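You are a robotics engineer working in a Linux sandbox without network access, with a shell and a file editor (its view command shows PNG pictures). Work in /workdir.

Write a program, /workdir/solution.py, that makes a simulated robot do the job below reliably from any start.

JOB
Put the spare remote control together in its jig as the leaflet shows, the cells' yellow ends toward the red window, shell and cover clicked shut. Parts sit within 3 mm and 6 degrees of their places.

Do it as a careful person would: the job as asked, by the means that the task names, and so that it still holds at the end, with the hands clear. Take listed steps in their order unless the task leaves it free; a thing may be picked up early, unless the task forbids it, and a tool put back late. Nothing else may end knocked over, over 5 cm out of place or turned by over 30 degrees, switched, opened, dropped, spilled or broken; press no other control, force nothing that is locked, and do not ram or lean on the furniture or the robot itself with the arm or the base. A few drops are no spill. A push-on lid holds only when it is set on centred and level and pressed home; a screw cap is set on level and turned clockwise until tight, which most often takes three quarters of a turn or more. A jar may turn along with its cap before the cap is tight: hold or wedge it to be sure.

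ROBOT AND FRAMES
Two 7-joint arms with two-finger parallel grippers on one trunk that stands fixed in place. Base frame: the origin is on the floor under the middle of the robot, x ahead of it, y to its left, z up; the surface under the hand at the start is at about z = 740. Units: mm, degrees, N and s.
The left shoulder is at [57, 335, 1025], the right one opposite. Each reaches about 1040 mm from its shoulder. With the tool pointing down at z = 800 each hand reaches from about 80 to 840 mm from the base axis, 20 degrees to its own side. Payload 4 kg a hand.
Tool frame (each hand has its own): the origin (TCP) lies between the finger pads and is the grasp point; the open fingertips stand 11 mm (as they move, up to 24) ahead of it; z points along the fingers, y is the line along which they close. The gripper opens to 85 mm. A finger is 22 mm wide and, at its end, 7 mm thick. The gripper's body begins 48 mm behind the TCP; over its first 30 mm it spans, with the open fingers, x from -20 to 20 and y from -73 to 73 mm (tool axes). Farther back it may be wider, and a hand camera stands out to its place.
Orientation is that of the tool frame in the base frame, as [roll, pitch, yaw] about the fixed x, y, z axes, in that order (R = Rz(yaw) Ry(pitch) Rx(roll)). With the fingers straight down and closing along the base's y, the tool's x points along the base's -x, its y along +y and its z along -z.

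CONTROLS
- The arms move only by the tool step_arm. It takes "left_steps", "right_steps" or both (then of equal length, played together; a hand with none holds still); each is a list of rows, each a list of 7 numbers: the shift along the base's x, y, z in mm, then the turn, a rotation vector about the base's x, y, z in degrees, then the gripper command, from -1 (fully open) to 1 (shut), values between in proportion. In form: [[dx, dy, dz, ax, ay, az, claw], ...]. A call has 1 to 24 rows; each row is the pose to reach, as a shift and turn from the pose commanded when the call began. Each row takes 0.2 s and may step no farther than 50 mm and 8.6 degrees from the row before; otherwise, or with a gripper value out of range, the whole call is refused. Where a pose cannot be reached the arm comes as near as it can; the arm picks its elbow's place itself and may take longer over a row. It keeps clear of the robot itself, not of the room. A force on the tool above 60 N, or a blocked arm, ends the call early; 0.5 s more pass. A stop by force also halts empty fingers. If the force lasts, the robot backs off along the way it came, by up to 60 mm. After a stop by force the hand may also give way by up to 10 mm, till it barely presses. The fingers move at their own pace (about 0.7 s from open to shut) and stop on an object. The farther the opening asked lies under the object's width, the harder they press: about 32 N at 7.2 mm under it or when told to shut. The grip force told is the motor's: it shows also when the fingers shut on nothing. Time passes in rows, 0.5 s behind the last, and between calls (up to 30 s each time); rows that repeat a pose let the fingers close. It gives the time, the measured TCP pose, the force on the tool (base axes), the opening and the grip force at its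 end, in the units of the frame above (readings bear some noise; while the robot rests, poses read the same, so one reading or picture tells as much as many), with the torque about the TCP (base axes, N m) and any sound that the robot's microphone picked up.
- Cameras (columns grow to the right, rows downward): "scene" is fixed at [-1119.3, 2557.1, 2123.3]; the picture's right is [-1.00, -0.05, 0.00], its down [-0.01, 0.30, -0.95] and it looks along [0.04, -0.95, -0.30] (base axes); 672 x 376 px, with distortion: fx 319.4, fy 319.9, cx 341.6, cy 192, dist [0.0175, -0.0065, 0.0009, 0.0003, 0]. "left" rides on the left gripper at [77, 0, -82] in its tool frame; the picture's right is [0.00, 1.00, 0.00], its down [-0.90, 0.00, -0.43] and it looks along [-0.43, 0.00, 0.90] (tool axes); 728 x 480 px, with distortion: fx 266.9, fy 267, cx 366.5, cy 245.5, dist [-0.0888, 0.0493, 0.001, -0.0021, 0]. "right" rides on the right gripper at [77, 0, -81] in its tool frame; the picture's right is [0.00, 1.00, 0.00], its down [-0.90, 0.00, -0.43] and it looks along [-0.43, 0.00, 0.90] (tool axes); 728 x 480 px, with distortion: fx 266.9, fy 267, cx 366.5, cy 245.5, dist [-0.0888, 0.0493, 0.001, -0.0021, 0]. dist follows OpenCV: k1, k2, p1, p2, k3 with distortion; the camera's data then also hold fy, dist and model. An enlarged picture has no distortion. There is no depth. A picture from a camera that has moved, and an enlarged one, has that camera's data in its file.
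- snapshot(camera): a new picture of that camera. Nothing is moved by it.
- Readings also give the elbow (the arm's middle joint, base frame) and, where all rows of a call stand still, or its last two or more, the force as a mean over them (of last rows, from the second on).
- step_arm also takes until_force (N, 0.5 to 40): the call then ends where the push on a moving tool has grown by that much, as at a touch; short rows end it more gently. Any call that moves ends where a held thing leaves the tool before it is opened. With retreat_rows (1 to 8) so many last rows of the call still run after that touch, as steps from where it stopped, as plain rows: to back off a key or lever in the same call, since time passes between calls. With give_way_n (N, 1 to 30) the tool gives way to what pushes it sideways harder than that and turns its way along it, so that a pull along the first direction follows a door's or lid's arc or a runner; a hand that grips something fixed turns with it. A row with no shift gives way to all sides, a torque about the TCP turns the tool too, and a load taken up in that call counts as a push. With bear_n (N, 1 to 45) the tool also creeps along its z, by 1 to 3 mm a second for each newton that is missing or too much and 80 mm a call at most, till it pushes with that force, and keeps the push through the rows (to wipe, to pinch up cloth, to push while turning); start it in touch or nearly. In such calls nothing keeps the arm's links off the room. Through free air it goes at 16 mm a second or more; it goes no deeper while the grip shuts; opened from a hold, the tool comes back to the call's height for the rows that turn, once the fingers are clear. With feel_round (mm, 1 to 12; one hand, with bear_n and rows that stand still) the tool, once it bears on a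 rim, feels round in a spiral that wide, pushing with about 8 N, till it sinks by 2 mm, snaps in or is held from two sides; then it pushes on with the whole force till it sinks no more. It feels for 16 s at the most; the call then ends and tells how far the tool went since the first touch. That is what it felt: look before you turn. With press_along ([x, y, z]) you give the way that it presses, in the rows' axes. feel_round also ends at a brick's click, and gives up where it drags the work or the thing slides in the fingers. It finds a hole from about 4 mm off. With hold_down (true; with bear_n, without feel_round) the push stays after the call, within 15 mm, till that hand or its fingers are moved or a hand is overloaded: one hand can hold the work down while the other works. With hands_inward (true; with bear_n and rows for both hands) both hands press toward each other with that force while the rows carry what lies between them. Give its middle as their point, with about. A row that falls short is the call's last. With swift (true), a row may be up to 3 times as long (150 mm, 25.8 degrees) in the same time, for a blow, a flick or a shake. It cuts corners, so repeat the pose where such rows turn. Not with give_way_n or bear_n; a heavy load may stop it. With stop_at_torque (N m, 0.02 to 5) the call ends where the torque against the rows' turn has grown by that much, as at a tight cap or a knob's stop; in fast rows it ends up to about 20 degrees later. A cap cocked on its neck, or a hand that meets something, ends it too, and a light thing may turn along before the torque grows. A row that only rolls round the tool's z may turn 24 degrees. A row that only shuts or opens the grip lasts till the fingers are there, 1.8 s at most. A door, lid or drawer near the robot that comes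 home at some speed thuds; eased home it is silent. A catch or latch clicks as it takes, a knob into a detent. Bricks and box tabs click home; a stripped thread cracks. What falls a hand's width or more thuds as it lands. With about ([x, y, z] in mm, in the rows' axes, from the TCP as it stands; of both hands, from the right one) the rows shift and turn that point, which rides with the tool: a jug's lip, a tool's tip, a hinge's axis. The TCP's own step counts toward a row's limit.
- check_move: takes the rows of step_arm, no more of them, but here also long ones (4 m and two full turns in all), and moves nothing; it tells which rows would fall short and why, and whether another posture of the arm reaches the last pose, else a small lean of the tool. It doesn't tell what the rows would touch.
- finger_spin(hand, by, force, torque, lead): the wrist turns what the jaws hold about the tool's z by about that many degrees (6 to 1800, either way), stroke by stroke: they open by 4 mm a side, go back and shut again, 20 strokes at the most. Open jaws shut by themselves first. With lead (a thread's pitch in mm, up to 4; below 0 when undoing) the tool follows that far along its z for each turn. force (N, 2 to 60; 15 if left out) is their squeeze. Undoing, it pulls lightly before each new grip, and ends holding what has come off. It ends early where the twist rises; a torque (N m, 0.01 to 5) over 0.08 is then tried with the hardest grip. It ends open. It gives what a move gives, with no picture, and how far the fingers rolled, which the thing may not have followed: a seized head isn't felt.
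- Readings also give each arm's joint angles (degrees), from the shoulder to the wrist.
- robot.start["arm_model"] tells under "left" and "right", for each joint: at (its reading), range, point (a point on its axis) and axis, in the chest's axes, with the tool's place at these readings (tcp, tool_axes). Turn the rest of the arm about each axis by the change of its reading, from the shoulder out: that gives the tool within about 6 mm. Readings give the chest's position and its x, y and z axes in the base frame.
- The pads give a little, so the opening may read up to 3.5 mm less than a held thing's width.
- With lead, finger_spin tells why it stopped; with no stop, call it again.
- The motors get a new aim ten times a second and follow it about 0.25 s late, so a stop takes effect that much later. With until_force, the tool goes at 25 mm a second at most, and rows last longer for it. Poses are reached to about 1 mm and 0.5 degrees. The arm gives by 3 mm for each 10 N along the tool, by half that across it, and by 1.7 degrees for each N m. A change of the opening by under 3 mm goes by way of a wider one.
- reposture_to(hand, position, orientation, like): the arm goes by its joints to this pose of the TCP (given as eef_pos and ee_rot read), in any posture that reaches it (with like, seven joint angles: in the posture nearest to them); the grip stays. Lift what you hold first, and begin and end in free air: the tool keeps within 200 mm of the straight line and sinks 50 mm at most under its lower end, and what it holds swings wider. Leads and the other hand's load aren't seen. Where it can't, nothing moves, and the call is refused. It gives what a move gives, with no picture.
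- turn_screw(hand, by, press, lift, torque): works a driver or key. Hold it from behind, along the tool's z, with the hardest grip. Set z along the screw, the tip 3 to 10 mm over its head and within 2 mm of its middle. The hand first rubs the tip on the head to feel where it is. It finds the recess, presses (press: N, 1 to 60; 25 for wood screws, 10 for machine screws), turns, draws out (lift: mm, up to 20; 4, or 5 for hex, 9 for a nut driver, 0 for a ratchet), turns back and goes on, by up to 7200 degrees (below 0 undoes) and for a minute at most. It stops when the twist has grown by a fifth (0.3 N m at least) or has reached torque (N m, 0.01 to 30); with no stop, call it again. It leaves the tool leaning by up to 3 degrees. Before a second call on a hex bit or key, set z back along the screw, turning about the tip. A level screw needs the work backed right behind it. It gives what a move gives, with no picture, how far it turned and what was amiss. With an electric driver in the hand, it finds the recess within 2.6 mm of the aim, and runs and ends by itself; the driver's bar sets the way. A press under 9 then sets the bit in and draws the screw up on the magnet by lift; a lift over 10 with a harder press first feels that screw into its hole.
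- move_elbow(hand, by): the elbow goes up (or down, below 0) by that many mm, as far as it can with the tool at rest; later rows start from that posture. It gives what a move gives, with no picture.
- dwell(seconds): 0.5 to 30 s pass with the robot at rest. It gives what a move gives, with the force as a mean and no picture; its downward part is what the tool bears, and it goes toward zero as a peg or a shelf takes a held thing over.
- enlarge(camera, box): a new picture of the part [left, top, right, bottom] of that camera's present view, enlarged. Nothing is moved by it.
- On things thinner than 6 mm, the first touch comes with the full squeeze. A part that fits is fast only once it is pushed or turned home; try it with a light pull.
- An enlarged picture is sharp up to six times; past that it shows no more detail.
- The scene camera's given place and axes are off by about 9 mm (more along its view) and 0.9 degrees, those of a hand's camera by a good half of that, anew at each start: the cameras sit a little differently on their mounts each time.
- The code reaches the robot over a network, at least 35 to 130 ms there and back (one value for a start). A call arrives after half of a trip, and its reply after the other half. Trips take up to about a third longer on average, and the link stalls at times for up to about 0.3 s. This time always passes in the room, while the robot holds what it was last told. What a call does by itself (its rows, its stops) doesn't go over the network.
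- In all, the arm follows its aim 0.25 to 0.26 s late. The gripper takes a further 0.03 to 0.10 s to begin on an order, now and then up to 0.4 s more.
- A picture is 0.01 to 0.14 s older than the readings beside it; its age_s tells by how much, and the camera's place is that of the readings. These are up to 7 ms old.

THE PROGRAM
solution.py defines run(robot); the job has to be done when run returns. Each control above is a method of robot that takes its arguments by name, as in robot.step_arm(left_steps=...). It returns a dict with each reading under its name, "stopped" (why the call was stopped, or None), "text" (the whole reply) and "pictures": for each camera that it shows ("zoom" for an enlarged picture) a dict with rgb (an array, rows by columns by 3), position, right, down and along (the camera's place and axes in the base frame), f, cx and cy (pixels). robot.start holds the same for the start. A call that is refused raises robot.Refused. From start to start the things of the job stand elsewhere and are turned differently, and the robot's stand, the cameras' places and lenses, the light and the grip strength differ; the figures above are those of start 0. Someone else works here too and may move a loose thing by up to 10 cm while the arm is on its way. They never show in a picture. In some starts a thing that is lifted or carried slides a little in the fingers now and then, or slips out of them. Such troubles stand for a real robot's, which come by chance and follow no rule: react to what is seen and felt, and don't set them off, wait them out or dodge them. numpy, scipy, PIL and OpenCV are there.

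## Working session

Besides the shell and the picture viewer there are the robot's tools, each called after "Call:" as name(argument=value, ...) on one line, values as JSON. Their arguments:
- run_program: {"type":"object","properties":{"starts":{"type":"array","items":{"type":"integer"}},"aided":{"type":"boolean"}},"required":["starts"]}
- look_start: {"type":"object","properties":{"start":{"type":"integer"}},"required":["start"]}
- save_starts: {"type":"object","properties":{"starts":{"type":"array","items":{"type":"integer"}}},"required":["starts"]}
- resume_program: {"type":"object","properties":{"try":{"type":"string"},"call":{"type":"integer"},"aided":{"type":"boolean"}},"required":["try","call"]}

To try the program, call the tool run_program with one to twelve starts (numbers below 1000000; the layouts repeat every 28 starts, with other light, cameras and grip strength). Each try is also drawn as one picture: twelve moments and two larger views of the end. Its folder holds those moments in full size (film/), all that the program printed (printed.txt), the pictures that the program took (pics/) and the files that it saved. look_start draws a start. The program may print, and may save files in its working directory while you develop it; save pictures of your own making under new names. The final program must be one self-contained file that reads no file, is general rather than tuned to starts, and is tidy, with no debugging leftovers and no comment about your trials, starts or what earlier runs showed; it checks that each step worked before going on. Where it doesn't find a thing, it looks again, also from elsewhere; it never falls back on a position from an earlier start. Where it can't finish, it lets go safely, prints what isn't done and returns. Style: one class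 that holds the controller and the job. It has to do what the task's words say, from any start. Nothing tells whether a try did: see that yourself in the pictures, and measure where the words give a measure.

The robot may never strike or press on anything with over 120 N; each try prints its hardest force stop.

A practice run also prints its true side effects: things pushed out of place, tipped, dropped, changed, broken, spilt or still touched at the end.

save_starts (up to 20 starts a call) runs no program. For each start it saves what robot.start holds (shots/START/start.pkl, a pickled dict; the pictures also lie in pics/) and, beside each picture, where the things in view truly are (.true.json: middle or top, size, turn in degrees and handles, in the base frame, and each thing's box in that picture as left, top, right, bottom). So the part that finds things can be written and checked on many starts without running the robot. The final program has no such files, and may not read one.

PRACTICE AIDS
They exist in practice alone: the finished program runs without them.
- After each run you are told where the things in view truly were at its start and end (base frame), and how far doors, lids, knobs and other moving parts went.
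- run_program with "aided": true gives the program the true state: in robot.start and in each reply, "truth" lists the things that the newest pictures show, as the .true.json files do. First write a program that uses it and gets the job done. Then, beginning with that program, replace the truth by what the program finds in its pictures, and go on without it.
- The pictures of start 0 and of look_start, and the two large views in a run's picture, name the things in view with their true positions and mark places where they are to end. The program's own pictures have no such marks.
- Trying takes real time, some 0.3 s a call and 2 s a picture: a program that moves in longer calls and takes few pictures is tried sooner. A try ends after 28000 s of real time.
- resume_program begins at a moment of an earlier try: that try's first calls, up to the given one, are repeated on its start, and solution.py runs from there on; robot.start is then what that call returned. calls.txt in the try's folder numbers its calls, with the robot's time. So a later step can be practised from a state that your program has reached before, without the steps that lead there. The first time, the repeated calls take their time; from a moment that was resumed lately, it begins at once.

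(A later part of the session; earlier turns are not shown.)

```bash
cd /workdir && ls && ls src tools tmp runs && wc -l src/*.py && cat tools/mk.sh && cat src/a_head.py
```

```text
__pycache__
pics
runs
shots
solution.py
src
start0
tmp
tools
runs:
003_start0
004_start0
005_start0
006_start1
007_start1
007_start6
008_start1
009_start1
010_start12
010_start2
010_start3
010_start4
010_start5
010_start8
011_start0
011_start12
011_start16
011_start20
011_start21
011_start22
011_start26
011_start27
011_start3
011_start4
011_start5
011_start9
012_start1
012_start10
012_start12
012_start15
012_start16
012_start19
012_start23
012_start4
013_start15
014_start2

src:
a_head.py
b_data.py
c_motion.py
d_see.py
dev0.py
dev1.py
dev2.py
e_look.py

tmp:
Tbs.npy
_all.py
a.png
a.py
b.png
c.png
cal.py
dl.npy
dr.npy
e1.py
j.py
m0.png
m1.png
sv.py

tools:
base.py
cal1.py
cal2.py
dev.py
fitter.py
geo.py
k1.py
layouts.py
mk.sh
mont.py
pm.py
  144 src/a_head.py
   99 src/b_data.py
  193 src/c_motion.py
  239 src/d_see.py
   29 src/dev0.py
   41 src/dev1.py
   19 src/dev2.py
  104 src/e_look.py
  868 total
#!/bin/bash
cd /workdir; cat src/[a-h]_*.py "$@" > solution.py; python3 -m py_compile solution.py
"""Puts the spare remote control together in its jig.

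Poses are 4 x 4 matrices, lengths are mm and angles are degrees. Each thing has its own frame:
x runs toward the window end, z is up, and the origin lies in the middle of its underside
(for a cell, on its axis). Things are found by colour and then measured by fitting their edges.
"""
from types import SimpleNamespace

import cv2
import numpy as np
from numpy.linalg import inv, norm
from scipy.optimize import least_squares
from scipy.spatial.transform import Rotation


def frame(at=(0, 0, 0), yaw=0.0, pitch=0.0, roll=0.0):
    pose = np.eye(4)
    pose[:3, :3] = Rotation.from_euler("xyz", (roll, pitch, yaw), degrees=True).as_matrix()
    pose[:3, 3] = at
    return pose


def twist(step):
    """The pose that a shift and a rotation vector (six numbers) lead to."""
    pose = np.eye(4)
    pose[:3, :3] = cv2.Rodrigues(np.radians(np.asarray(step[3:], float)))[0]
    pose[:3, 3] = step[:3]
    return pose


def untwist(pose):
    return np.r_[pose[:3, 3], Rotation.from_matrix(pose[:3, :3]).as_rotvec(degrees=True)]


def apply(pose, points):
    return np.asarray(points, float) @ pose[:3, :3].T + pose[:3, 3]


def raised(pose, height):
    return frame((0, 0, height)) @ pose


def heading(vector):
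    return np.degrees(np.arctan2(vector[1], vector[0]))


def angle_about(axis, first, second):
    return np.degrees(np.arctan2(axis @ np.cross(first, second), first @ second))


def tilt_of(pose):
    return np.degrees(np.arccos(np.clip(pose[2, 2], -1, 1)))


def loop(*corners):
    return list(zip(corners, corners[1:] + corners[:1]))


def flat(x0, x1, y0, y1, z):
    return loop((x0, y0, z), (x1, y0, z), (x1, y1, z), (x0, y1, z))


def cage(x0, x1, y0, y1, z0, z1):
    posts = [((x, y, z0), (x, y, z1)) for x in (x0, x1) for y in (y0, y1)]
    return flat(x0, x1, y0, y1, z0) + flat(x0, x1, y0, y1, z1) + posts


def ring(x, y, z, radius):
    outer = radius / np.cos(np.pi / 10)
    return loop(*[(x + outer * np.cos(a), y + outer * np.sin(a), z) for a in np.arange(10) * np.pi / 5])


def both_sides(lines, axis=1):
    """These lines and their mirror images across one axis."""
    flip = np.where(np.arange(3) == axis, -1, 1)
    return lines + [(flip * a, flip * b) for a, b in lines]


def both_boxes(boxes, axis=1):
    mirrored = np.array(boxes, float)
    mirrored[:, 2 * axis:2 * axis + 2] = -mirrored[:, 2 * axis:2 * axis + 2][:, ::-1]
    return list(boxes) + mirrored.tolist()


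def corners_of(boxes):
    return np.array([[(x, y, z) for x in box[:2] for y in box[2:4] for z in box[4:]] for box in boxes])


def spread(x0, x1, y0, y1, z0, z1=None, step=7.0):
    """Points that fill a box, or a level rectangle."""
    spans = ((x0, x1), (y0, y1), (z0, z0 if z1 is None else z1))
    axes = [np.linspace(low, high, int(np.ceil((high - low) / step)) + 1) for low, high in spans]
    return np.stack(np.meshgrid(*axes), -1).reshape(-1, 3)


def along(lines, step):
    """Points along these lines, and the lines' directions there."""
    points, ways = [], []
    for a, b in np.array(lines, float):
        count = max(1, int(norm(b - a) / step))
        points.append(a + (np.arange(count)[:, None] + 0.5) / count * (b - a))
        ways.append(np.tile((b - a) / norm(b - a), (count, 1)))
    return np.vstack(points), np.vstack(ways)


def outline(colour, x0, x1, y0, y1, z, weight=1.0):
    """Patches that tell of a rectangle in this colour with other colours round it."""
    step = (x1 - x0 + y1 - y0) / 12
    inner, outer = [np.vstack([along(flat(x0 - by, x1 + by, y0 - by, y1 + by, z), step)[0] for by in margins])
                    for margins in ((-1, -min(5, 0.4 * (x1 - x0))), (1.5, 5))]
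    return [(colour, weight, inner), (colour, -weight, outer)]


def crossed(boxes, points, eye, margin=0.0, beyond=False):
    """Whether a box lies between each point and the eye, or also beyond the point."""
    rays = (eye - points)[:, None]
    rays = np.where(abs(rays) < 1e-9, 1e-9, rays)
    first = (boxes[:, 0::2] - margin - points[:, None]) / rays
    second = (boxes[:, 1::2] + margin - points[:, None]) / rays
    enter, leave = np.minimum(first, second).max(2), np.maximum(first, second).min(2)
    return ((enter < leave) & (enter < 1) & ((leave > 0) | beyond)).any(1)


def shape(boxes, lines, patches, **more):
    """A thing's model: solid boxes (x0, x1, y0, y1, z0, z1), visible edges and coloured patches.

    A patch is a colour, a weight and points. The first one is what the search begins with.
    """
    boxes = np.array(boxes, float)
    points, ways = along(lines, 2.5)
    low, high = boxes[:, 0::2].min(0), boxes[:, 1::2].max(0)
    more = dict(lines=lines, turns=(0, 180), round=False, level=False, base=3.0) | more
    return SimpleNamespace(boxes=boxes, points=points, ways=ways, low=low, high=high, middle=(low + high) / 2,
                           corners=corners_of([np.c_[low, high].ravel()])[0],
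                           hull=along(cage(*np.c_[low, high].ravel()), 6)[0],
                           patches=[(c, w, np.array(p, float)) for c, w, p in patches], **more)


def mat(rests, covered_rests=()):
    lines = flat(-120, 120, -125, 125, 5) + [line for rest in rests for line in flat(*rest[:4], rest[5])]
    return shape([(-120, 120, -125, 125, 0, 5), *rests, *covered_rests], lines,
                 outline("blue", -120, 120, -125, 125, 5), turns=(0, 90, 180, 270), level=True, base=0.0)
```

```bash
cd /workdir && cat src/b_data.py src/c_motion.py
```

```text
HANDS = ("left", "right")
UP = np.array([0.0, 0.0, 1.0])
DOWN = frame(pitch=180)     # the tool pointing down, with its camera on the -x side
TABLE_HEIGHT = 740.0        # roughly; it is measured by touch
MOUNT_DOUBT = np.array([5, 5, 12, 0.6, 0.6, 0.6])    # how far a camera may be off its given place

# Each colour's range of log(R / B) and of log(R * B / G^2).
COLOURS = {
    "wood": (0.4, 1.0, -0.3, 0.3), "grey": (-0.45, 0.15, -0.3, 0.3), "pale": (-0.45, 0.36, -0.3, 0.3),
    "blue": (-9, -0.55, -0.9, 0.5), "green": (-1.0, 0.35, -9, -0.42), "yellow": (0.55, 9, -9, -0.35),
    "red": (-0.4, 9, 0.4, 9),
}

POST_LINES = (
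    loop((74.2, 29.5, 30), (74.2, 34.5, 30), (99, 34.5, 30), (99, 17, 30), (94, 17, 30), (94, 29.5, 30))
    + loop((74.2, 26.6, 12), (74.2, 34.5, 12), (99, 34.5, 12), (99, 17, 12), (91, 17, 12))[:-1]
    + [((x, y, 12), (x, y, top)) for x, y, top in
       ((74.2, 26.6, 27), (74.2, 34.5, 30), (99, 34.5, 30), (99, 17, 30), (91, 17, 27))])
JIG = shape(
    [(-118, 118, -50, 50, 0, 12)] + both_boxes([(-90, 90, 21.2, 26.4, 12, 16)] + both_boxes(
        [(74.2, 99, 26.6, 34.5, 12, 27), (74.2, 99, 29.5, 34.5, 27, 30),
         (91, 99, 17, 26.6, 12, 27), (94, 99, 17, 29.5, 27, 30)], 0)),
    both_sides(both_sides(POST_LINES, 0) + [((-72, y, 16), (72, y, 16)) for y in (21.2, 26.4)])
    + loop((48, -35.3, 12), (48, -48.2, 12), (69, -41.7, 12)),
    [("yellow", 0.4, [(51, -39, 12), (51, -45, 12), (56, -42, 12), (62, -42, 12)])]
    + outline("grey", -118, 118, -50, 50, 11, 0.6), turns=(0,), level=True, base=0.0)

KEYPAD_MAT = mat(both_boxes([(45, 55, 65, 95, 5, 13)], 0), [(-40, 70, -17, 17, 5, 13), (-85, 85, -100, -60, 5, 13)])
BATTERY_MAT = mat([(43, 67, 65, 95, 5, 26), (45, 85, -18, 18, 5, 12.5), (-90, -40, 65, 95, 5, 9.5)]
                  + [(-81, -49, y - 1.2, y + 1.2, 5, 7.5) for y in (-7.5, -22.5, -67.5, -82.5)])

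KEYS = [(x, y) for x in (-46, -28, -10, 8, 26, 46) for y in (-14, 0, 14) if (x, y) != (46, 0)]
FRONT_SHELL = shape(
    [(-90, 90, -26, 26, 0, 2.3), (-90, -87.8, -26, 26, 0, 7.3), (79.8, 90, -26, 26, 0, 7.3)]
    + both_boxes([(-90, 90, 23.5, 26, 0, 7.3)]),
    cage(-90, 90, -26, 26, 0, 7.3) + flat(-87.8, 79.8, -23.5, 23.5, 2.3) + flat(82, 87.8, -15.8, 15.8, 7.3)
    + [line for x, y in KEYS for line in ring(x + 16, y, 2.3, 4.2)],
    outline("grey", -90, 90, -26, 26, 7) + outline("light", -90, 90, -26, 26, 7, 2), base=13.0)

KEYPAD = shape(
    [(-58, 57, -21.5, 21.5, 6, 7.3)] + [(x - 3, x + 3, y - 3, y + 3, 0, 6) for x, y in KEYS],
    flat(-58, 57, -21.5, 21.5, 7.3) + [line for x, y in KEYS for line in ring(x, y, 7.5, 2.3)],
    outline("grey", -58, 57, -21.5, 21.5, 7.3) + outline("light", -58, 57, -21.5, 21.5, 7.3, 2), base=13.0)

BOARD = shape(
    [(-82.5, 82.5, -22.5, 22.5, 0, 1.6), (-7.6, 7.6, -5.8, 5.8, 1.6, 13.6)],
    flat(-82.5, 82.5, -22.5, 22.5, 1.6) + cage(-7.6, 7.6, -5.8, 5.8, 1.6, 13.6) + flat(27, 45, -3.8, 3.8, 3),
    outline("green", -82.5, 82.5, -22.5, 22.5, 1.6), base=10.0)

WINDOW = shape([(-2.4, 2.4, -15, 15, 0, 21)], cage(-2.4, 2.4, -15, 15, 0, 21),
               [("red", 1, spread(0, 0, -14, 14, 2, 20))]
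               + [("red", -0.5, outline("red", -2.4, 2.4, -15, 15, z)[1][2]) for z in (0, 21)], turns=(0,), base=5.0)

BACK_SHELL = shape(
    [(-32, 90, -26, 26, 0, 19.3), (-90, -32, -26, 26, 0, 2), (-90, -87.8, -23.2, 23.2, 0, 16.5),
     (-81, -35.5, -1.1, 1.1, 0, 8.8)] + both_boxes([(-90, -32, 17.5, 26, 0, 12.3)]),
    flat(-30, 90, -26, 26, 19.3) + flat(-90, 90, -26, 26, 0) + flat(-5.3, 45, -15.2, 15.2, 19.4)
    + both_sides([((-88, 26, 12.3), (-32, 26, 12.3)), ((90, 26, 0), (90, 26, 19.3))])
    + [((-90, -23, 16.5), (-90, 23, 16.5))],
    outline("grey", -90, 90, -26, 26, 14)
    + [("light", 1.5, spread(-2, 42, -13, 13, 19.3)), ("light", -1.5, spread(52, 85, -20, 20, 19.3))])

SPRING = shape(
    [(-2.5, -1.7, -15.5, 15.5, 0, 13.5)] + both_boxes([(-1.7, 0.3, 5.3, 12.3, 3.5, 10.5)]),
    cage(-2.5, -1.7, -15.5, 15.5, 0, 13.5),
    [("odd", 0.7, [(x, side * y, 7) for x, y in ((-1, 6), (-1, 8.8), (-1, 11.6), (1, 8.8)) for side in (-1, 1)]),
     ("odd", 0.3, spread(-2.1, -2.1, -15, 15, 13.3, step=4)),
     ("odd", -1, outline("odd", -3.5, 4, -16.5, 16.5, 7)[1][2])])

CELL = shape(
    [(-24.5, 24.2, -7, 7, -7, 7)],
    both_sides([((-24, 7, 0), (24, 7, 0))])
    + [((x, 7 * np.cos(a), 7 * np.sin(a)), (x, 7 * np.cos(a + 0.4), 7 * np.sin(a + 0.4)))
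       for x in (-24.5, 9.8, 24.2) for a in np.arange(0.17, 2.6, 0.4)],
    [("yellow", 0.5, spread(11, 23, -5.5, 5.5, 0, step=4)), ("green", 0.5, spread(-23, 8, -5.5, 5.5, 0, step=4)),
     ("yellow", -0.5, outline("yellow", 8, 25.5, -7, 7, 0)[1][2]),
     ("green", -0.5, outline("green", -24.5, 12, -7, 7, 0)[1][2])], turns=(0,), round=True, base=9.0)

COVER = shape(
    [(-30, 30, -26, 26, 5, 7)] + both_boxes([(-30, 30, 24, 26, 0, 7)]),
    flat(-30, 30, -26, 26, 7) + both_sides([((-30, 26, 0), (30, 26, 0))])
    + [((x, y, 0), (x, y, 7)) for x in (-30, 30) for y in (-26, 26)],
    outline("grey", -30, 30, -26, 26, 6) + outline("light", -30, 30, -26, 26, 6, -0.5), turns=(0, 90))

LEAFLET = shape(
    [(-210, 210, y, 193, 0, 1.45 * y + 30) for y in range(0, 180, 12)], flat(-210, 210, 0, 193, 0),
    [("pale", 1, np.vstack([spread(-205, 205, y, y, 1.3 * y, step=25) for y in (4, 12)])),
     ("pale", -0.7, spread(-205, 205, -12, -5, 0, step=30)),
     ("pale", -0.3, np.vstack([spread(x, x, 5, 25, 0) for x in (-222, -216, 216, 222)]))],
    turns=(0,), level=True, base=0.0)

# In the order in which they are sought: what is found is blanked out for those that follow.
MODELS = {
    "jig": JIG, "leaflet": LEAFLET, "battery mat": BATTERY_MAT, "keypad mat": KEYPAD_MAT,
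    "front shell": FRONT_SHELL, "back shell": BACK_SHELL, "keypad": KEYPAD, "board": BOARD, "cover": COVER,
    "first cell": CELL, "second cell": CELL, "window": WINDOW, "spring": SPRING,
}


class Setback(Exception):
    """A step did not go as planned and has to be tried again."""


class RemoteAssembly:
    """Controls the two arms and does the job."""

    def __init__(self, robot):
        self.robot = robot
        self.now = robot.start
        self.claw = dict.fromkeys(HANDS, -1.0)
        self.table = TABLE_HEIGHT
        self.lens, self.balance, self.mount, self.arm = {}, {}, {}, {}
        for hand in HANDS:
            picture = robot.start["pictures"][hand]
            camera = frame(picture["position"])
            axes = np.column_stack([picture["right"], picture["down"], picture["along"]])
            camera[:3, :3] = Rotation.from_matrix(axes).as_matrix()
            self.mount[hand] = inv(self.tool(hand)) @ camera
            self.lens[hand], self.balance[hand] = picture, self.white_balance(picture["rgb"])
            model = robot.start["arm_model"][hand]
            joints = np.array(model["point"])
            self.arm[hand] = SimpleNamespace(
                shoulder=np.r_[joints[0, :2], joints[1, 2]] + robot.start["chest position"],
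                upper=norm(joints[3] - joints[1]), fore=norm(joints[5] - joints[3]),
                wrist=norm(model["tcp"] - joints[5]), sense=-np.sign(model["axis"][0][2]))
        self.active = None
        self.bench_end = np.inf     # how far to the right the bench is known to go; a wall may follow
        self.jig = {}       # the jig's pose as each hand measures it
        self.loose = {}     # poses of the things that lie about
        self.fitted = {}    # poses of the parts that are in place, in the jig's frame
        self.held = None

    # ------------------------------------------------------------------ moving

    def tool(self, hand):
        roll, pitch, yaw = self.now[hand + "_ee_rot"]
        return frame(self.now[hand + "_eef_pos"], yaw, pitch, roll)

    def gap(self, hand):
        return self.now[hand + "_finger_gap"]

    @staticmethod
    def tip(gap):
        """How far the fingertips stand ahead of the TCP at this opening."""
        return np.sqrt(57.15 ** 2 - (gap / 2 - 5.4) ** 2) - 32.6

    def posture(self, hand, pose):
        """Joint angles that reach the pose with the elbow up, and the length the arm has to spare."""
        arm, along = self.arm[hand], pose[:3, 2]
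        wrist = pose[:3, 3] - arm.wrist * along - arm.shoulder
        spare = arm.upper + arm.fore - norm(wrist)
        span = min(norm(wrist), arm.upper + arm.fore - 0.1)
        bend = np.arccos((span ** 2 - arm.upper ** 2 - arm.fore ** 2) / (2 * arm.upper * arm.fore))
        lift = np.arccos(wrist[2] / norm(wrist)) - np.arcsin(arm.fore * np.sin(bend) / span)
        out = np.r_[wrist[:2], 0] / norm(wrist[:2])
        forearm = np.sin(lift + bend) * out + np.cos(lift + bend) * UP
        hinge = np.cross(forearm, along)
        return np.array([
            -arm.sense * heading(out), np.degrees(lift), 0, np.degrees(bend),
            arm.sense * angle_about(forearm, np.cross(UP, out), hinge),
            np.degrees(np.arccos(np.clip(forearm @ along, -1, 1))),
            arm.sense * angle_about(along, -hinge, pose[:3, 1])]), spare

    def reaches(self, hand, *poses):
        for pose in poses:
            angles, spare = self.posture(hand, pose)
            if (spare < 9 or angles[3] > 135 or abs(angles[4]) > 70 or not 14 < angles[5] < 108
                    or abs(angles[6]) > 158):
                return False
        return True

    def line(self, hand, start, goal, stride):
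        """Poses along a straight line, rolling the way round that the wrist allows."""
        lean = np.cross(start[:3, 2], goal[:3, 2])
        lean *= np.degrees(np.arctan2(norm(lean), start[:3, 2] @ goal[:3, 2])) / (norm(lean) + 1e-12)
        leaned = twist(np.r_[0, 0, 0, lean])[:3, :3] @ start[:3, 0]
        roll = angle_about(goal[:3, 2], leaned, goal[:3, 0])
        wrist_turn = self.posture(hand, goal)[0][6] - self.posture(hand, start)[0][6]
        roll += 360 * round((self.arm[hand].sense * wrist_turn - roll) / 360)
        shift = goal[:3, 3] - start[:3, 3]
        count = int(max(norm(shift) / stride, np.hypot(roll, norm(lean)) / 8.2)) + 1
        poses = []
        for part in np.arange(1, count + 1) / count:
            pose = twist(np.r_[0, 0, 0, lean * part]) @ start @ frame(yaw=roll * part)
            pose[:3, 3] = start[:3, 3] + shift * part
            poses.append(pose)
        return poses

    def step(self, hand, rows, **options):
        """Plays rows of shifts and turns. Tells whether they were ended by the touch asked for."""
        rows = [[*map(float, row), self.claw[hand]] for row in rows]
        self.now = self.robot.step_arm(**{hand + "_steps": rows}, **options)
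        stopped = self.now["stopped"]
        if stopped and not (options and "as much as was asked" in stopped):
            raise Setback(stopped)
        return bool(stopped)

    def glide(self, hand, *goals, stride=45.0, **options):
        """Moves through these poses in straight lines."""
        poses = [self.tool(hand)]
        for goal in goals:
            if norm(untwist(inv(poses[-1]) @ goal)) > 2.5 or goal is goals[-1] and len(goals) == 1:
                poses += self.line(hand, poses[-1], goal, stride)
        for first in range(0, len(poses) - 1, 24):
            base = poses[first]
            rows = [np.r_[pose[:3, 3] - base[:3, 3], untwist(pose @ inv(base))[3:]]
                    for pose in poses[first + 1:first + 25]]
            if self.step(hand, rows, **options):
                return True
        return False

    def repose(self, hand, pose):
        """Goes to the pose by the joints, ending with the elbow up."""
        orientation = Rotation.from_matrix(pose[:3, :3]).as_euler("xyz", degrees=True)
        self.now = self.robot.reposture_to(hand=hand, position=pose[:3, 3].tolist(),
                                           orientation=orientation.tolist(),
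                                           like=self.posture(hand, pose)[0].tolist())

    def set_gap(self, hand, gap, wait=3):
        self.claw[hand] = float(np.clip(1 - gap / 42.5, -1, 1))
        if wait:
            self.step(hand, [np.zeros(6)] * wait)

    def within_reach(self, hand, pose):
        """The pose, drawn in toward the shoulder as far as the arm needs."""
        inward = np.r_[(self.arm[hand].shoulder - pose[:3, 3])[:2], 0]
        while self.posture(hand, pose)[1] < 6:
            pose = frame(2 * inward / norm(inward)) @ pose
        return pose

    def routes(self, hand, start, goal):
        """Ways to a pose, the plainest first. The wrist rolls on the spot between a way's two legs."""
        def rolled(pose, like):
            turn = self.posture(hand, like)[0][6] - self.posture(hand, pose)[0][6]
            return pose @ frame(yaw=self.arm[hand].sense * turn)

        for height in (0, 95, 140):
            first, last = [self.within_reach(hand, raised(pose, max(0, self.table + height - pose[2, 3])))
                           for pose in (start, goal)]
            if abs(self.posture(hand, start)[0][6] - self.posture(hand, goal)[0][6]) < 35:
                yield [first, last, goal], []
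            middle = (first[:3, 3] + last[:3, 3]) / 2
            hub = frame((min(middle[0] - 60, 560), max(middle[1], self.bench_end + 170), middle[2])) @ DOWN
            for spot in (first, last) + (hub,) * (height > 0):
                yield [first, rolled(spot, first)], [rolled(spot, last), last, goal]

    def room_along(self, hand, poses, body, obstacles):
        """The least clearance on the way through these poses."""
        way = [pose for a, b in zip(poses, poses[1:]) for pose in self.line(hand, a, b, 20)]
        if min(self.posture(hand, pose)[1] for pose in way) < 1:
            return -np.inf
        return min(self.clearance(apply(pose, body), obstacles) for pose in way)

    def travel(self, hand, goal):
        """Goes to a pose through free air. Long rolls go by the joints, as rows would swing the elbow out."""
        self.use(hand)
        start, obstacles = self.tool(hand), self.obstacles(hand)
        body = self.hand_points(max(self.gap(hand), 42.5 * (1 - self.claw[hand])))
        if self.held:
            body = np.vstack([body, apply(self.held.pose, MODELS[self.held.name].hull)])
        wanted = min(15, *[self.clearance(apply(pose, body), obstacles) - 2 for pose in (start, goal)])
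        best, most = None, -np.inf
        for there, on in self.routes(hand, start, goal):
            room = self.room_along(hand, [start] + there + on, body, obstacles)
            if room > most:
                best, most = (there, on), room
            if room >= wanted:
                break
        if most < min(wanted, 2):
            raise Setback("there is no free way for the hand")
        self.glide(hand, *best[0])
        if best[1]:
            self.repose(hand, best[1][0])
            self.glide(hand, *best[1][1:])
        if abs(self.now[hand + "_joint angles"][2]) > 14:
            self.repose(hand, goal)

    def rest_pose(self, hand):
        x, y, _ = self.arm[hand].shoulder
        return frame((x + 300, max(1.35 * y, self.bench_end + 130), self.table + 200), -90) @ DOWN

    def use(self, hand):
        """Makes room for this hand by parking the other."""
        if self.active not in (None, hand):
            self.park(self.active)
        self.active = hand

    def park(self, hand):
        """Takes the hand back to its side."""
        rest, turn = self.rest_pose(hand), self.now[hand + "_joint angles"][6]
        self.travel(hand, rest @ frame(yaw=self.arm[hand].sense * (turn - self.posture(hand, rest)[0][6])))
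```

```bash
cd /workdir && cat src/d_see.py
```

```text
    # ------------------------------------------------------------------ seeing

    def shoot(self, hand, points=None, box=(0, 0, 1, 1)):
        """An enlarged picture from a hand's camera that takes in these points, or this share of its view."""
        lens, tool = self.lens[hand], self.tool(hand)
        size = np.array(lens["rgb"].shape[1::-1], float)
        box = np.tile(size, 2) * box
        if points is not None:
            local = apply(inv(tool @ self.mount[hand]), points)
            rays = local[:, :2] / np.maximum(local[:, 2:], 20)
            pixels = np.clip(rays * lens["f"] + (lens["cx"], lens["cy"]), 0, size)
            half = size * np.clip((np.ptp(pixels, axis=0) / size).max(), 1 / 6, 0.8) / 2
            middle = np.clip((pixels.min(0) + pixels.max(0)) / 2, half, size - half)
            box = np.r_[middle - half, middle + half]
        zoom = self.robot.enlarge(camera=hand, box=box.tolist())["pictures"]["zoom"]
        image = cv2.GaussianBlur(zoom["rgb"].astype(np.float32), (0, 0), 0.8) * self.balance[hand]
        return SimpleNamespace(hand=hand, tool=tool, gap=self.gap(hand), image=image, maps={},
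                               f=zoom["f"], centre=np.array([zoom["cx"], zoom["cy"]]))

    @staticmethod
    def white_balance(image):
        """Gains for red, green and blue that give the mats their true colour."""
        red, green, blue = image.reshape(-1, 3).T + 2.0
        mat = (blue > 1.8 * red) & (blue > 60) & (blue < 240)
        if mat.sum() < 500:
            return np.ones(3, np.float32)
        return np.float32([0.59 * np.median(green[mat] / red[mat]), 1, 1.39 * np.median(green[mat] / blue[mat])])

    def camera(self, picture):
        return picture.tool @ self.mount[picture.hand]

    def project(self, picture, points, camera=None):
        local = apply(inv(self.camera(picture) if camera is None else camera), points)
        return local[..., :2] / np.maximum(local[..., 2:], 5) * picture.f + picture.centre

    def unproject(self, picture, pixels, height):
        camera = self.camera(picture)
        rays = np.c_[(pixels - picture.centre) / picture.f, np.ones(len(pixels))] @ camera[:3, :3].T
        return camera[:3, 3] + rays * (height - camera[2, 3]) / np.minimum(rays[:, 2:], -0.05)

    def covered(self, picture, pose, boxes, margin=0.0):
        """The part of a picture that these boxes cover."""
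        mask = np.zeros(picture.image.shape[:2], np.uint8)
        for corners in corners_of(np.array(boxes) + np.tile((-margin, margin), 3)):
            pixels = self.project(picture, apply(pose, corners))
            cv2.fillConvexPoly(mask, cv2.convexHull(np.clip(pixels, -2e4, 2e4).astype(np.int32)), 1)
        return mask > 0

    def finger_boxes(self, gap):
        inner, tip = gap / 2, self.tip(gap)
        return np.array(both_boxes([(-11, 11, inner, inner + 7, tip - 37.5, tip),
                                    (-8, 8, inner, inner + 13, tip - 45, tip - 8),
                                    (-20, 20, min(inner, 10), inner + 31, -75, tip - 40)]))

    def colour(self, picture, name):
        """A map of how far each pixel has this colour."""
        if name not in picture.maps:
            logs = np.log(picture.image + 2)
            warmth, pink = logs[..., 0] - logs[..., 2], logs[..., 0] + logs[..., 2] - 2 * logs[..., 1]
            if name == "open":
                shade = ~self.covered(picture, picture.tool, self.finger_boxes(picture.gap), 2.5)
                shade[[0, -1]] = shade[:, [0, -1]] = False
            elif name == "light":
                shade = logs.mean(2)
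            elif name == "odd":
                shade = self.oddness(picture, np.dstack([warmth, pink, logs.mean(2)]))
            else:
                low, high, least, most = COLOURS[name]
                inside = np.min([warmth - low, high - warmth, pink - least, most - pink], axis=0)
                shade = np.clip(0.5 + inside / 0.12, 0, 1)
            picture.maps[name] = shade.astype(np.float32)
        return picture.maps[name]

    def oddness(self, picture, shades):
        """How far each pixel differs from the wood or the mat round it."""
        scale = min(1, (self.camera(picture)[2, 3] - self.table) / picture.f)
        small = cv2.resize(shades, None, fx=scale, fy=scale, interpolation=cv2.INTER_AREA)
        usual = cv2.medianBlur(np.clip((small + (2, 2, -1.5)) * 60, 0, 255).astype(np.uint8), 19)
        usual = cv2.resize(usual / 60 - (2, 2, -1.5), shades.shape[1::-1])
        odd = norm((shades - usual) * (1, 1.5, 1), axis=2)
        return np.clip(odd / 0.2 - 0.5, 0, 1) * (1 - self.colour(picture, "blue"))

    def facing(self, model, pose, eye):
        """The turn that makes a round thing's model face the eye."""
        _, y, z = apply(inv(pose), eye)
        return frame(roll=np.degrees(np.arctan2(-y, z)) if model.round else 0)

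    def agreement(self, model, poses, pictures, blanks, close=False):
        """How well the colours in these pictures agree with each pose of a thing; about 1 at best.

        Close poses are much alike, so that it is known which of the thing's surroundings it covers.
        """
        score, contrast = np.zeros(len(poses)), np.zeros(len(poses))
        for colour, weight, points in model.patches:
            total, count = np.zeros(len(poses)), np.zeros(len(poses))
            for picture, blank in zip(pictures, blanks):
                eye, local = self.camera(picture)[:3, 3], points
                if close:
                    local = apply(self.facing(model, poses[0], eye), points)
                    if weight < 0 and len(points) > 40 and not model.round:
                        local = local[~crossed(model.boxes, local, apply(inv(poses[0]), eye), 0.5, True)]
                places = local @ poses[:, :3, :3].transpose(0, 2, 1) + poses[:, None, :3, 3]
                limit = np.array(blank.shape[::-1]) - 1
                x, y = np.clip(self.project(picture, places) + 0.5, 0, limit).astype(int).transpose(2, 0, 1)
                seen = self.colour(picture, "open")[y, x]
                total += (self.colour(picture, colour)[y, x] * seen * (~blank[y, x] | (colour == "light"))).sum(1)
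                count += seen.sum(1)
            if colour == "light":
                contrast += weight * total / np.where(count > 0, count, np.nan)
            else:
                missing = np.maximum(0, (0.8 if weight > 0 else 0.2) * len(points) - count)
                score += weight * (total + missing * (weight < 0)) / (count + missing)
        return score + 0.3 * np.tanh(np.nan_to_num(contrast))

    def polish(self, model, pose, pictures, blanks, rise=0.0):
        """Improves a rough pose by trying out ever smaller changes."""
        random = np.random.default_rng(0)
        reach = 1 / norm(model.high - model.low)
        sizes = np.array([4, 4, 4, 3, 4, 3 + 250 * reach]) * (1, 1, *[not model.level] * 3, 1)
        sizes[2:5] *= 1 if len(pictures) > 1 else 0.3
        sizes[2:4] = sizes[2] + rise, sizes[3] * (not model.round)
        for _ in range(10):
            steps = random.normal(size=(120, 6)) * sizes
            steps[0] = 0
            poses = np.array([pose @ twist(step) for step in steps])
            scores = self.agreement(model, poses, pictures, blanks, True)
            lean = np.degrees(np.arccos(np.minimum(poses[:, 2, 2], 1)))
            best = np.argsort(1e-4 * lean ** 2 - scores)[:12]
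            pose = pose @ twist(steps[best].mean(0))
            sizes = 0.5 * sizes + 0.5 * np.sqrt((steps[best] ** 2).mean(0))
        return self.agreement(model, pose[None], pictures, blanks, True)[0], pose

    def guesses(self, model, picture, blank, near, radius):
        """Level poses of a thing that agree with the colours in one picture, with their scores."""
        colour, _, points = model.patches[0]
        size = norm(model.high - model.low)
        anchor = points[norm(points - points.mean(0), axis=1).argmin()]
        rows, columns = np.nonzero(self.colour(picture, colour) * self.colour(picture, "open") * ~blank > 0.5)
        seeds = self.unproject(picture, np.c_[columns, rows], self.table + model.base + anchor[2])
        seeds = seeds[(norm(seeds - self.camera(picture)[:3, 3], axis=1) < 520) & (seeds[:, 1] > self.bench_end)
                      & (norm(seeds[:, :2] - near[:2], axis=1) < radius + norm(anchor))]
        seeds = seeds[np.unique(np.round(seeds[:, :2] / min(2 + size / 35, 7)) @ (1, 1e4), return_index=True)[1]]
        if not len(seeds):
            return []
        turns = np.array([frame(yaw=yaw) @ frame(-anchor) for yaw in np.arange(0, 360, np.clip(900 / size, 3, 12))])
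        poses = np.tile(turns, (len(seeds), 1, 1))
        poses[:, :3, 3] += np.repeat(seeds, len(turns), axis=0)
        sparse = SimpleNamespace(patches=[(c, w, p[::7] if len(p) > 20 else p) for c, w, p in model.patches])
        poses = poses[np.argsort(-self.agreement(sparse, poses, [picture], [blank]))[:1500]]
        return list(zip(self.agreement(model, poses, [picture], [blank]), poses))

    def search(self, name, pictures, others, near=np.zeros(3), radius=np.inf, count=3):
        """The likeliest places of a thing in these pictures, the best first. Other things are blanked out."""
        model, blanks, guesses = MODELS[name], [], []
        others = {other: pose for other, pose in others.items() if "mat" in name or "mat" not in other}
        for picture in pictures:
            blanks.append(np.zeros(picture.image.shape[:2], bool))
            for other, pose in others.items():
                blanks[-1] |= self.covered(picture, pose, MODELS[other].boxes, 1.5)
            guesses += self.guesses(model, picture, blanks[-1], near, radius)
        chosen, finds = [], []
        apart = max(15, norm(model.high - model.low) / 3)
        for score, pose in sorted(guesses, key=lambda guess: -guess[0]):
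            if len(chosen) < count and score > 0.25 and all(norm((pose - other)[:2, 3]) > apart for other in chosen):
                chosen.append(pose)
        covers = [(pose, MODELS[other].boxes) for other, pose in others.items()]
        for pose in chosen:
            pose = self.polish(model, pose, pictures, blanks)[1]
            fits = [self.measure(model, pose @ frame(yaw=turn), pictures, blanks, covers) for turn in model.turns]
            finds.append(max(fits, key=lambda find: find.score))
        return sorted(finds, key=lambda find: -find.score)

    def measure(self, model, pose, pictures, blanks, covers):
        """Brings a rough pose to fit the colours and then the edges, and scores it by both."""
        pose = self.polish(model, pose, pictures, blanks)[1]
        doubt = np.array([3.0, 3, *[0.03 if model.level else 3] * 3, 3])
        doubt[3] *= 0.01 if model.round else 1
        find = self.fit(model, pose, pictures, doubt, covers=covers)
        find.colours = self.agreement(model, find.pose[None], pictures, blanks, True)[0]
        find.score = (find.colours + find.quality) / 2
        return find

    def edges_in_view(self, model, pose, picture, camera, covers):
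        """The model's edge points that the picture shows, where they should be, and their directions there."""
        turn = self.facing(model, pose, camera[:3, 3])
        local, ways = apply(turn, model.points), model.ways @ turn[:3, :3].T
        points = apply(pose, local)
        pixels = self.project(picture, points, camera)
        seen = ((pixels > 4) & (pixels < np.array(picture.image.shape[1::-1]) - 5)).all(1)
        solids = [(picture.tool, self.finger_boxes(picture.gap), 1.0)] + [(p, b, -0.25) for p, b in covers]
        for place, boxes, margin in solids + [(pose, model.boxes, -0.25)] * (not model.round):
            seen &= ~crossed(boxes, apply(inv(place), points), apply(inv(place), camera[:3, 3]), margin)
        ways = self.project(picture, apply(pose, local + 0.1 * ways), camera) - pixels
        return local[seen], pixels[seen], ways[seen] / (norm(ways[seen], axis=1, keepdims=True) + 1e-9)

    @staticmethod
    def find_edges(picture, pixels, ways, reach):
        """Seeks an edge across each direction. Gives the normals, the places found and their weights."""
        normals = ways[:, ::-1] * (1, -1)
        steps = np.arange(-int(2 * reach) - 4, int(2 * reach) + 5) / 2
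        lines = (pixels[:, None] + steps[:, None] * normals[:, None]).astype(np.float32)
        shades = np.mean([cv2.remap(picture.image, lines + (aside * ways[:, None]).astype(np.float32), None,
                                    cv2.INTER_LINEAR, borderMode=cv2.BORDER_REPLICATE) for aside in (-2, 0, 2)], 0)
        slope = norm(shades[:, 4:] - shades[:, :-4], axis=2) / (shades.mean((1, 2))[:, None] + 25)
        before, at, after, steps = slope[:, :-2], slope[:, 1:-1], slope[:, 2:], steps[3:-3]
        merit = ((at > before) & (at >= after)) * np.minimum(at, 0.35) * np.exp(-(steps / reach) ** 2)
        best = np.arange(len(pixels)), merit.argmax(1)
        offset = steps[best[1]] + (before - after)[best] / (4 * np.minimum((before - 2 * at + after)[best], -1e-9))
        weights = np.clip((at[best] - 0.03) / 0.12, 0, 1) * (merit[best] > 0)
        return normals, pixels + normals * np.where(weights > 0, offset, 0)[:, None], weights

    def fit(self, model, pose, pictures, doubt=(5,) * 6, mount_doubt=(1e-4,) * 6, covers=(),
            reaches=(10, 7, 5, 4, 3, 2.5, 2)):
        """Fits a thing's edges to the pictures, and the camera's mount as far as that is in doubt."""
        change, stiffness = np.zeros(12), 1 / np.r_[doubt, mount_doubt] ** 2

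        def misses(change):
            place, shift = pose @ twist(change[:6]), twist(change[6:])
            return np.concatenate([((self.project(picture, apply(place, local), self.camera(picture) @ shift)
                                     - found) * normals).sum(1) for picture, local, normals, found, _ in marks])

        for reach in reaches:
            marks = []
            for picture in pictures:
                camera = self.camera(picture) @ twist(change[6:])
                local, pixels, ways = self.edges_in_view(model, pose @ twist(change[:6]), picture, camera, covers)
                if len(local):
                    marks.append((picture, local, *self.find_edges(picture, pixels, ways, reach)))
            if not marks:
                return SimpleNamespace(pose=pose, mount=np.eye(4), quality=0.0)
            strength, miss, step = np.concatenate([mark[4] for mark in marks]), misses(change), np.zeros(12)
            slopes = np.column_stack([(misses(change + 0.01 * unit) - miss) / 0.01 for unit in np.eye(12)])
            for _ in range(5):
                weighted = slopes.T * strength / (4 + (8 * (miss + slopes @ step) / reach) ** 2)
                step = -np.linalg.solve(weighted @ slopes + np.diag(stiffness), weighted @ miss + stiffness * change)
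            change += step
        return SimpleNamespace(pose=pose @ twist(change[:6]), mount=twist(change[6:]),
                               quality=np.mean(strength * (abs(misses(change)) < 1.2)))
```

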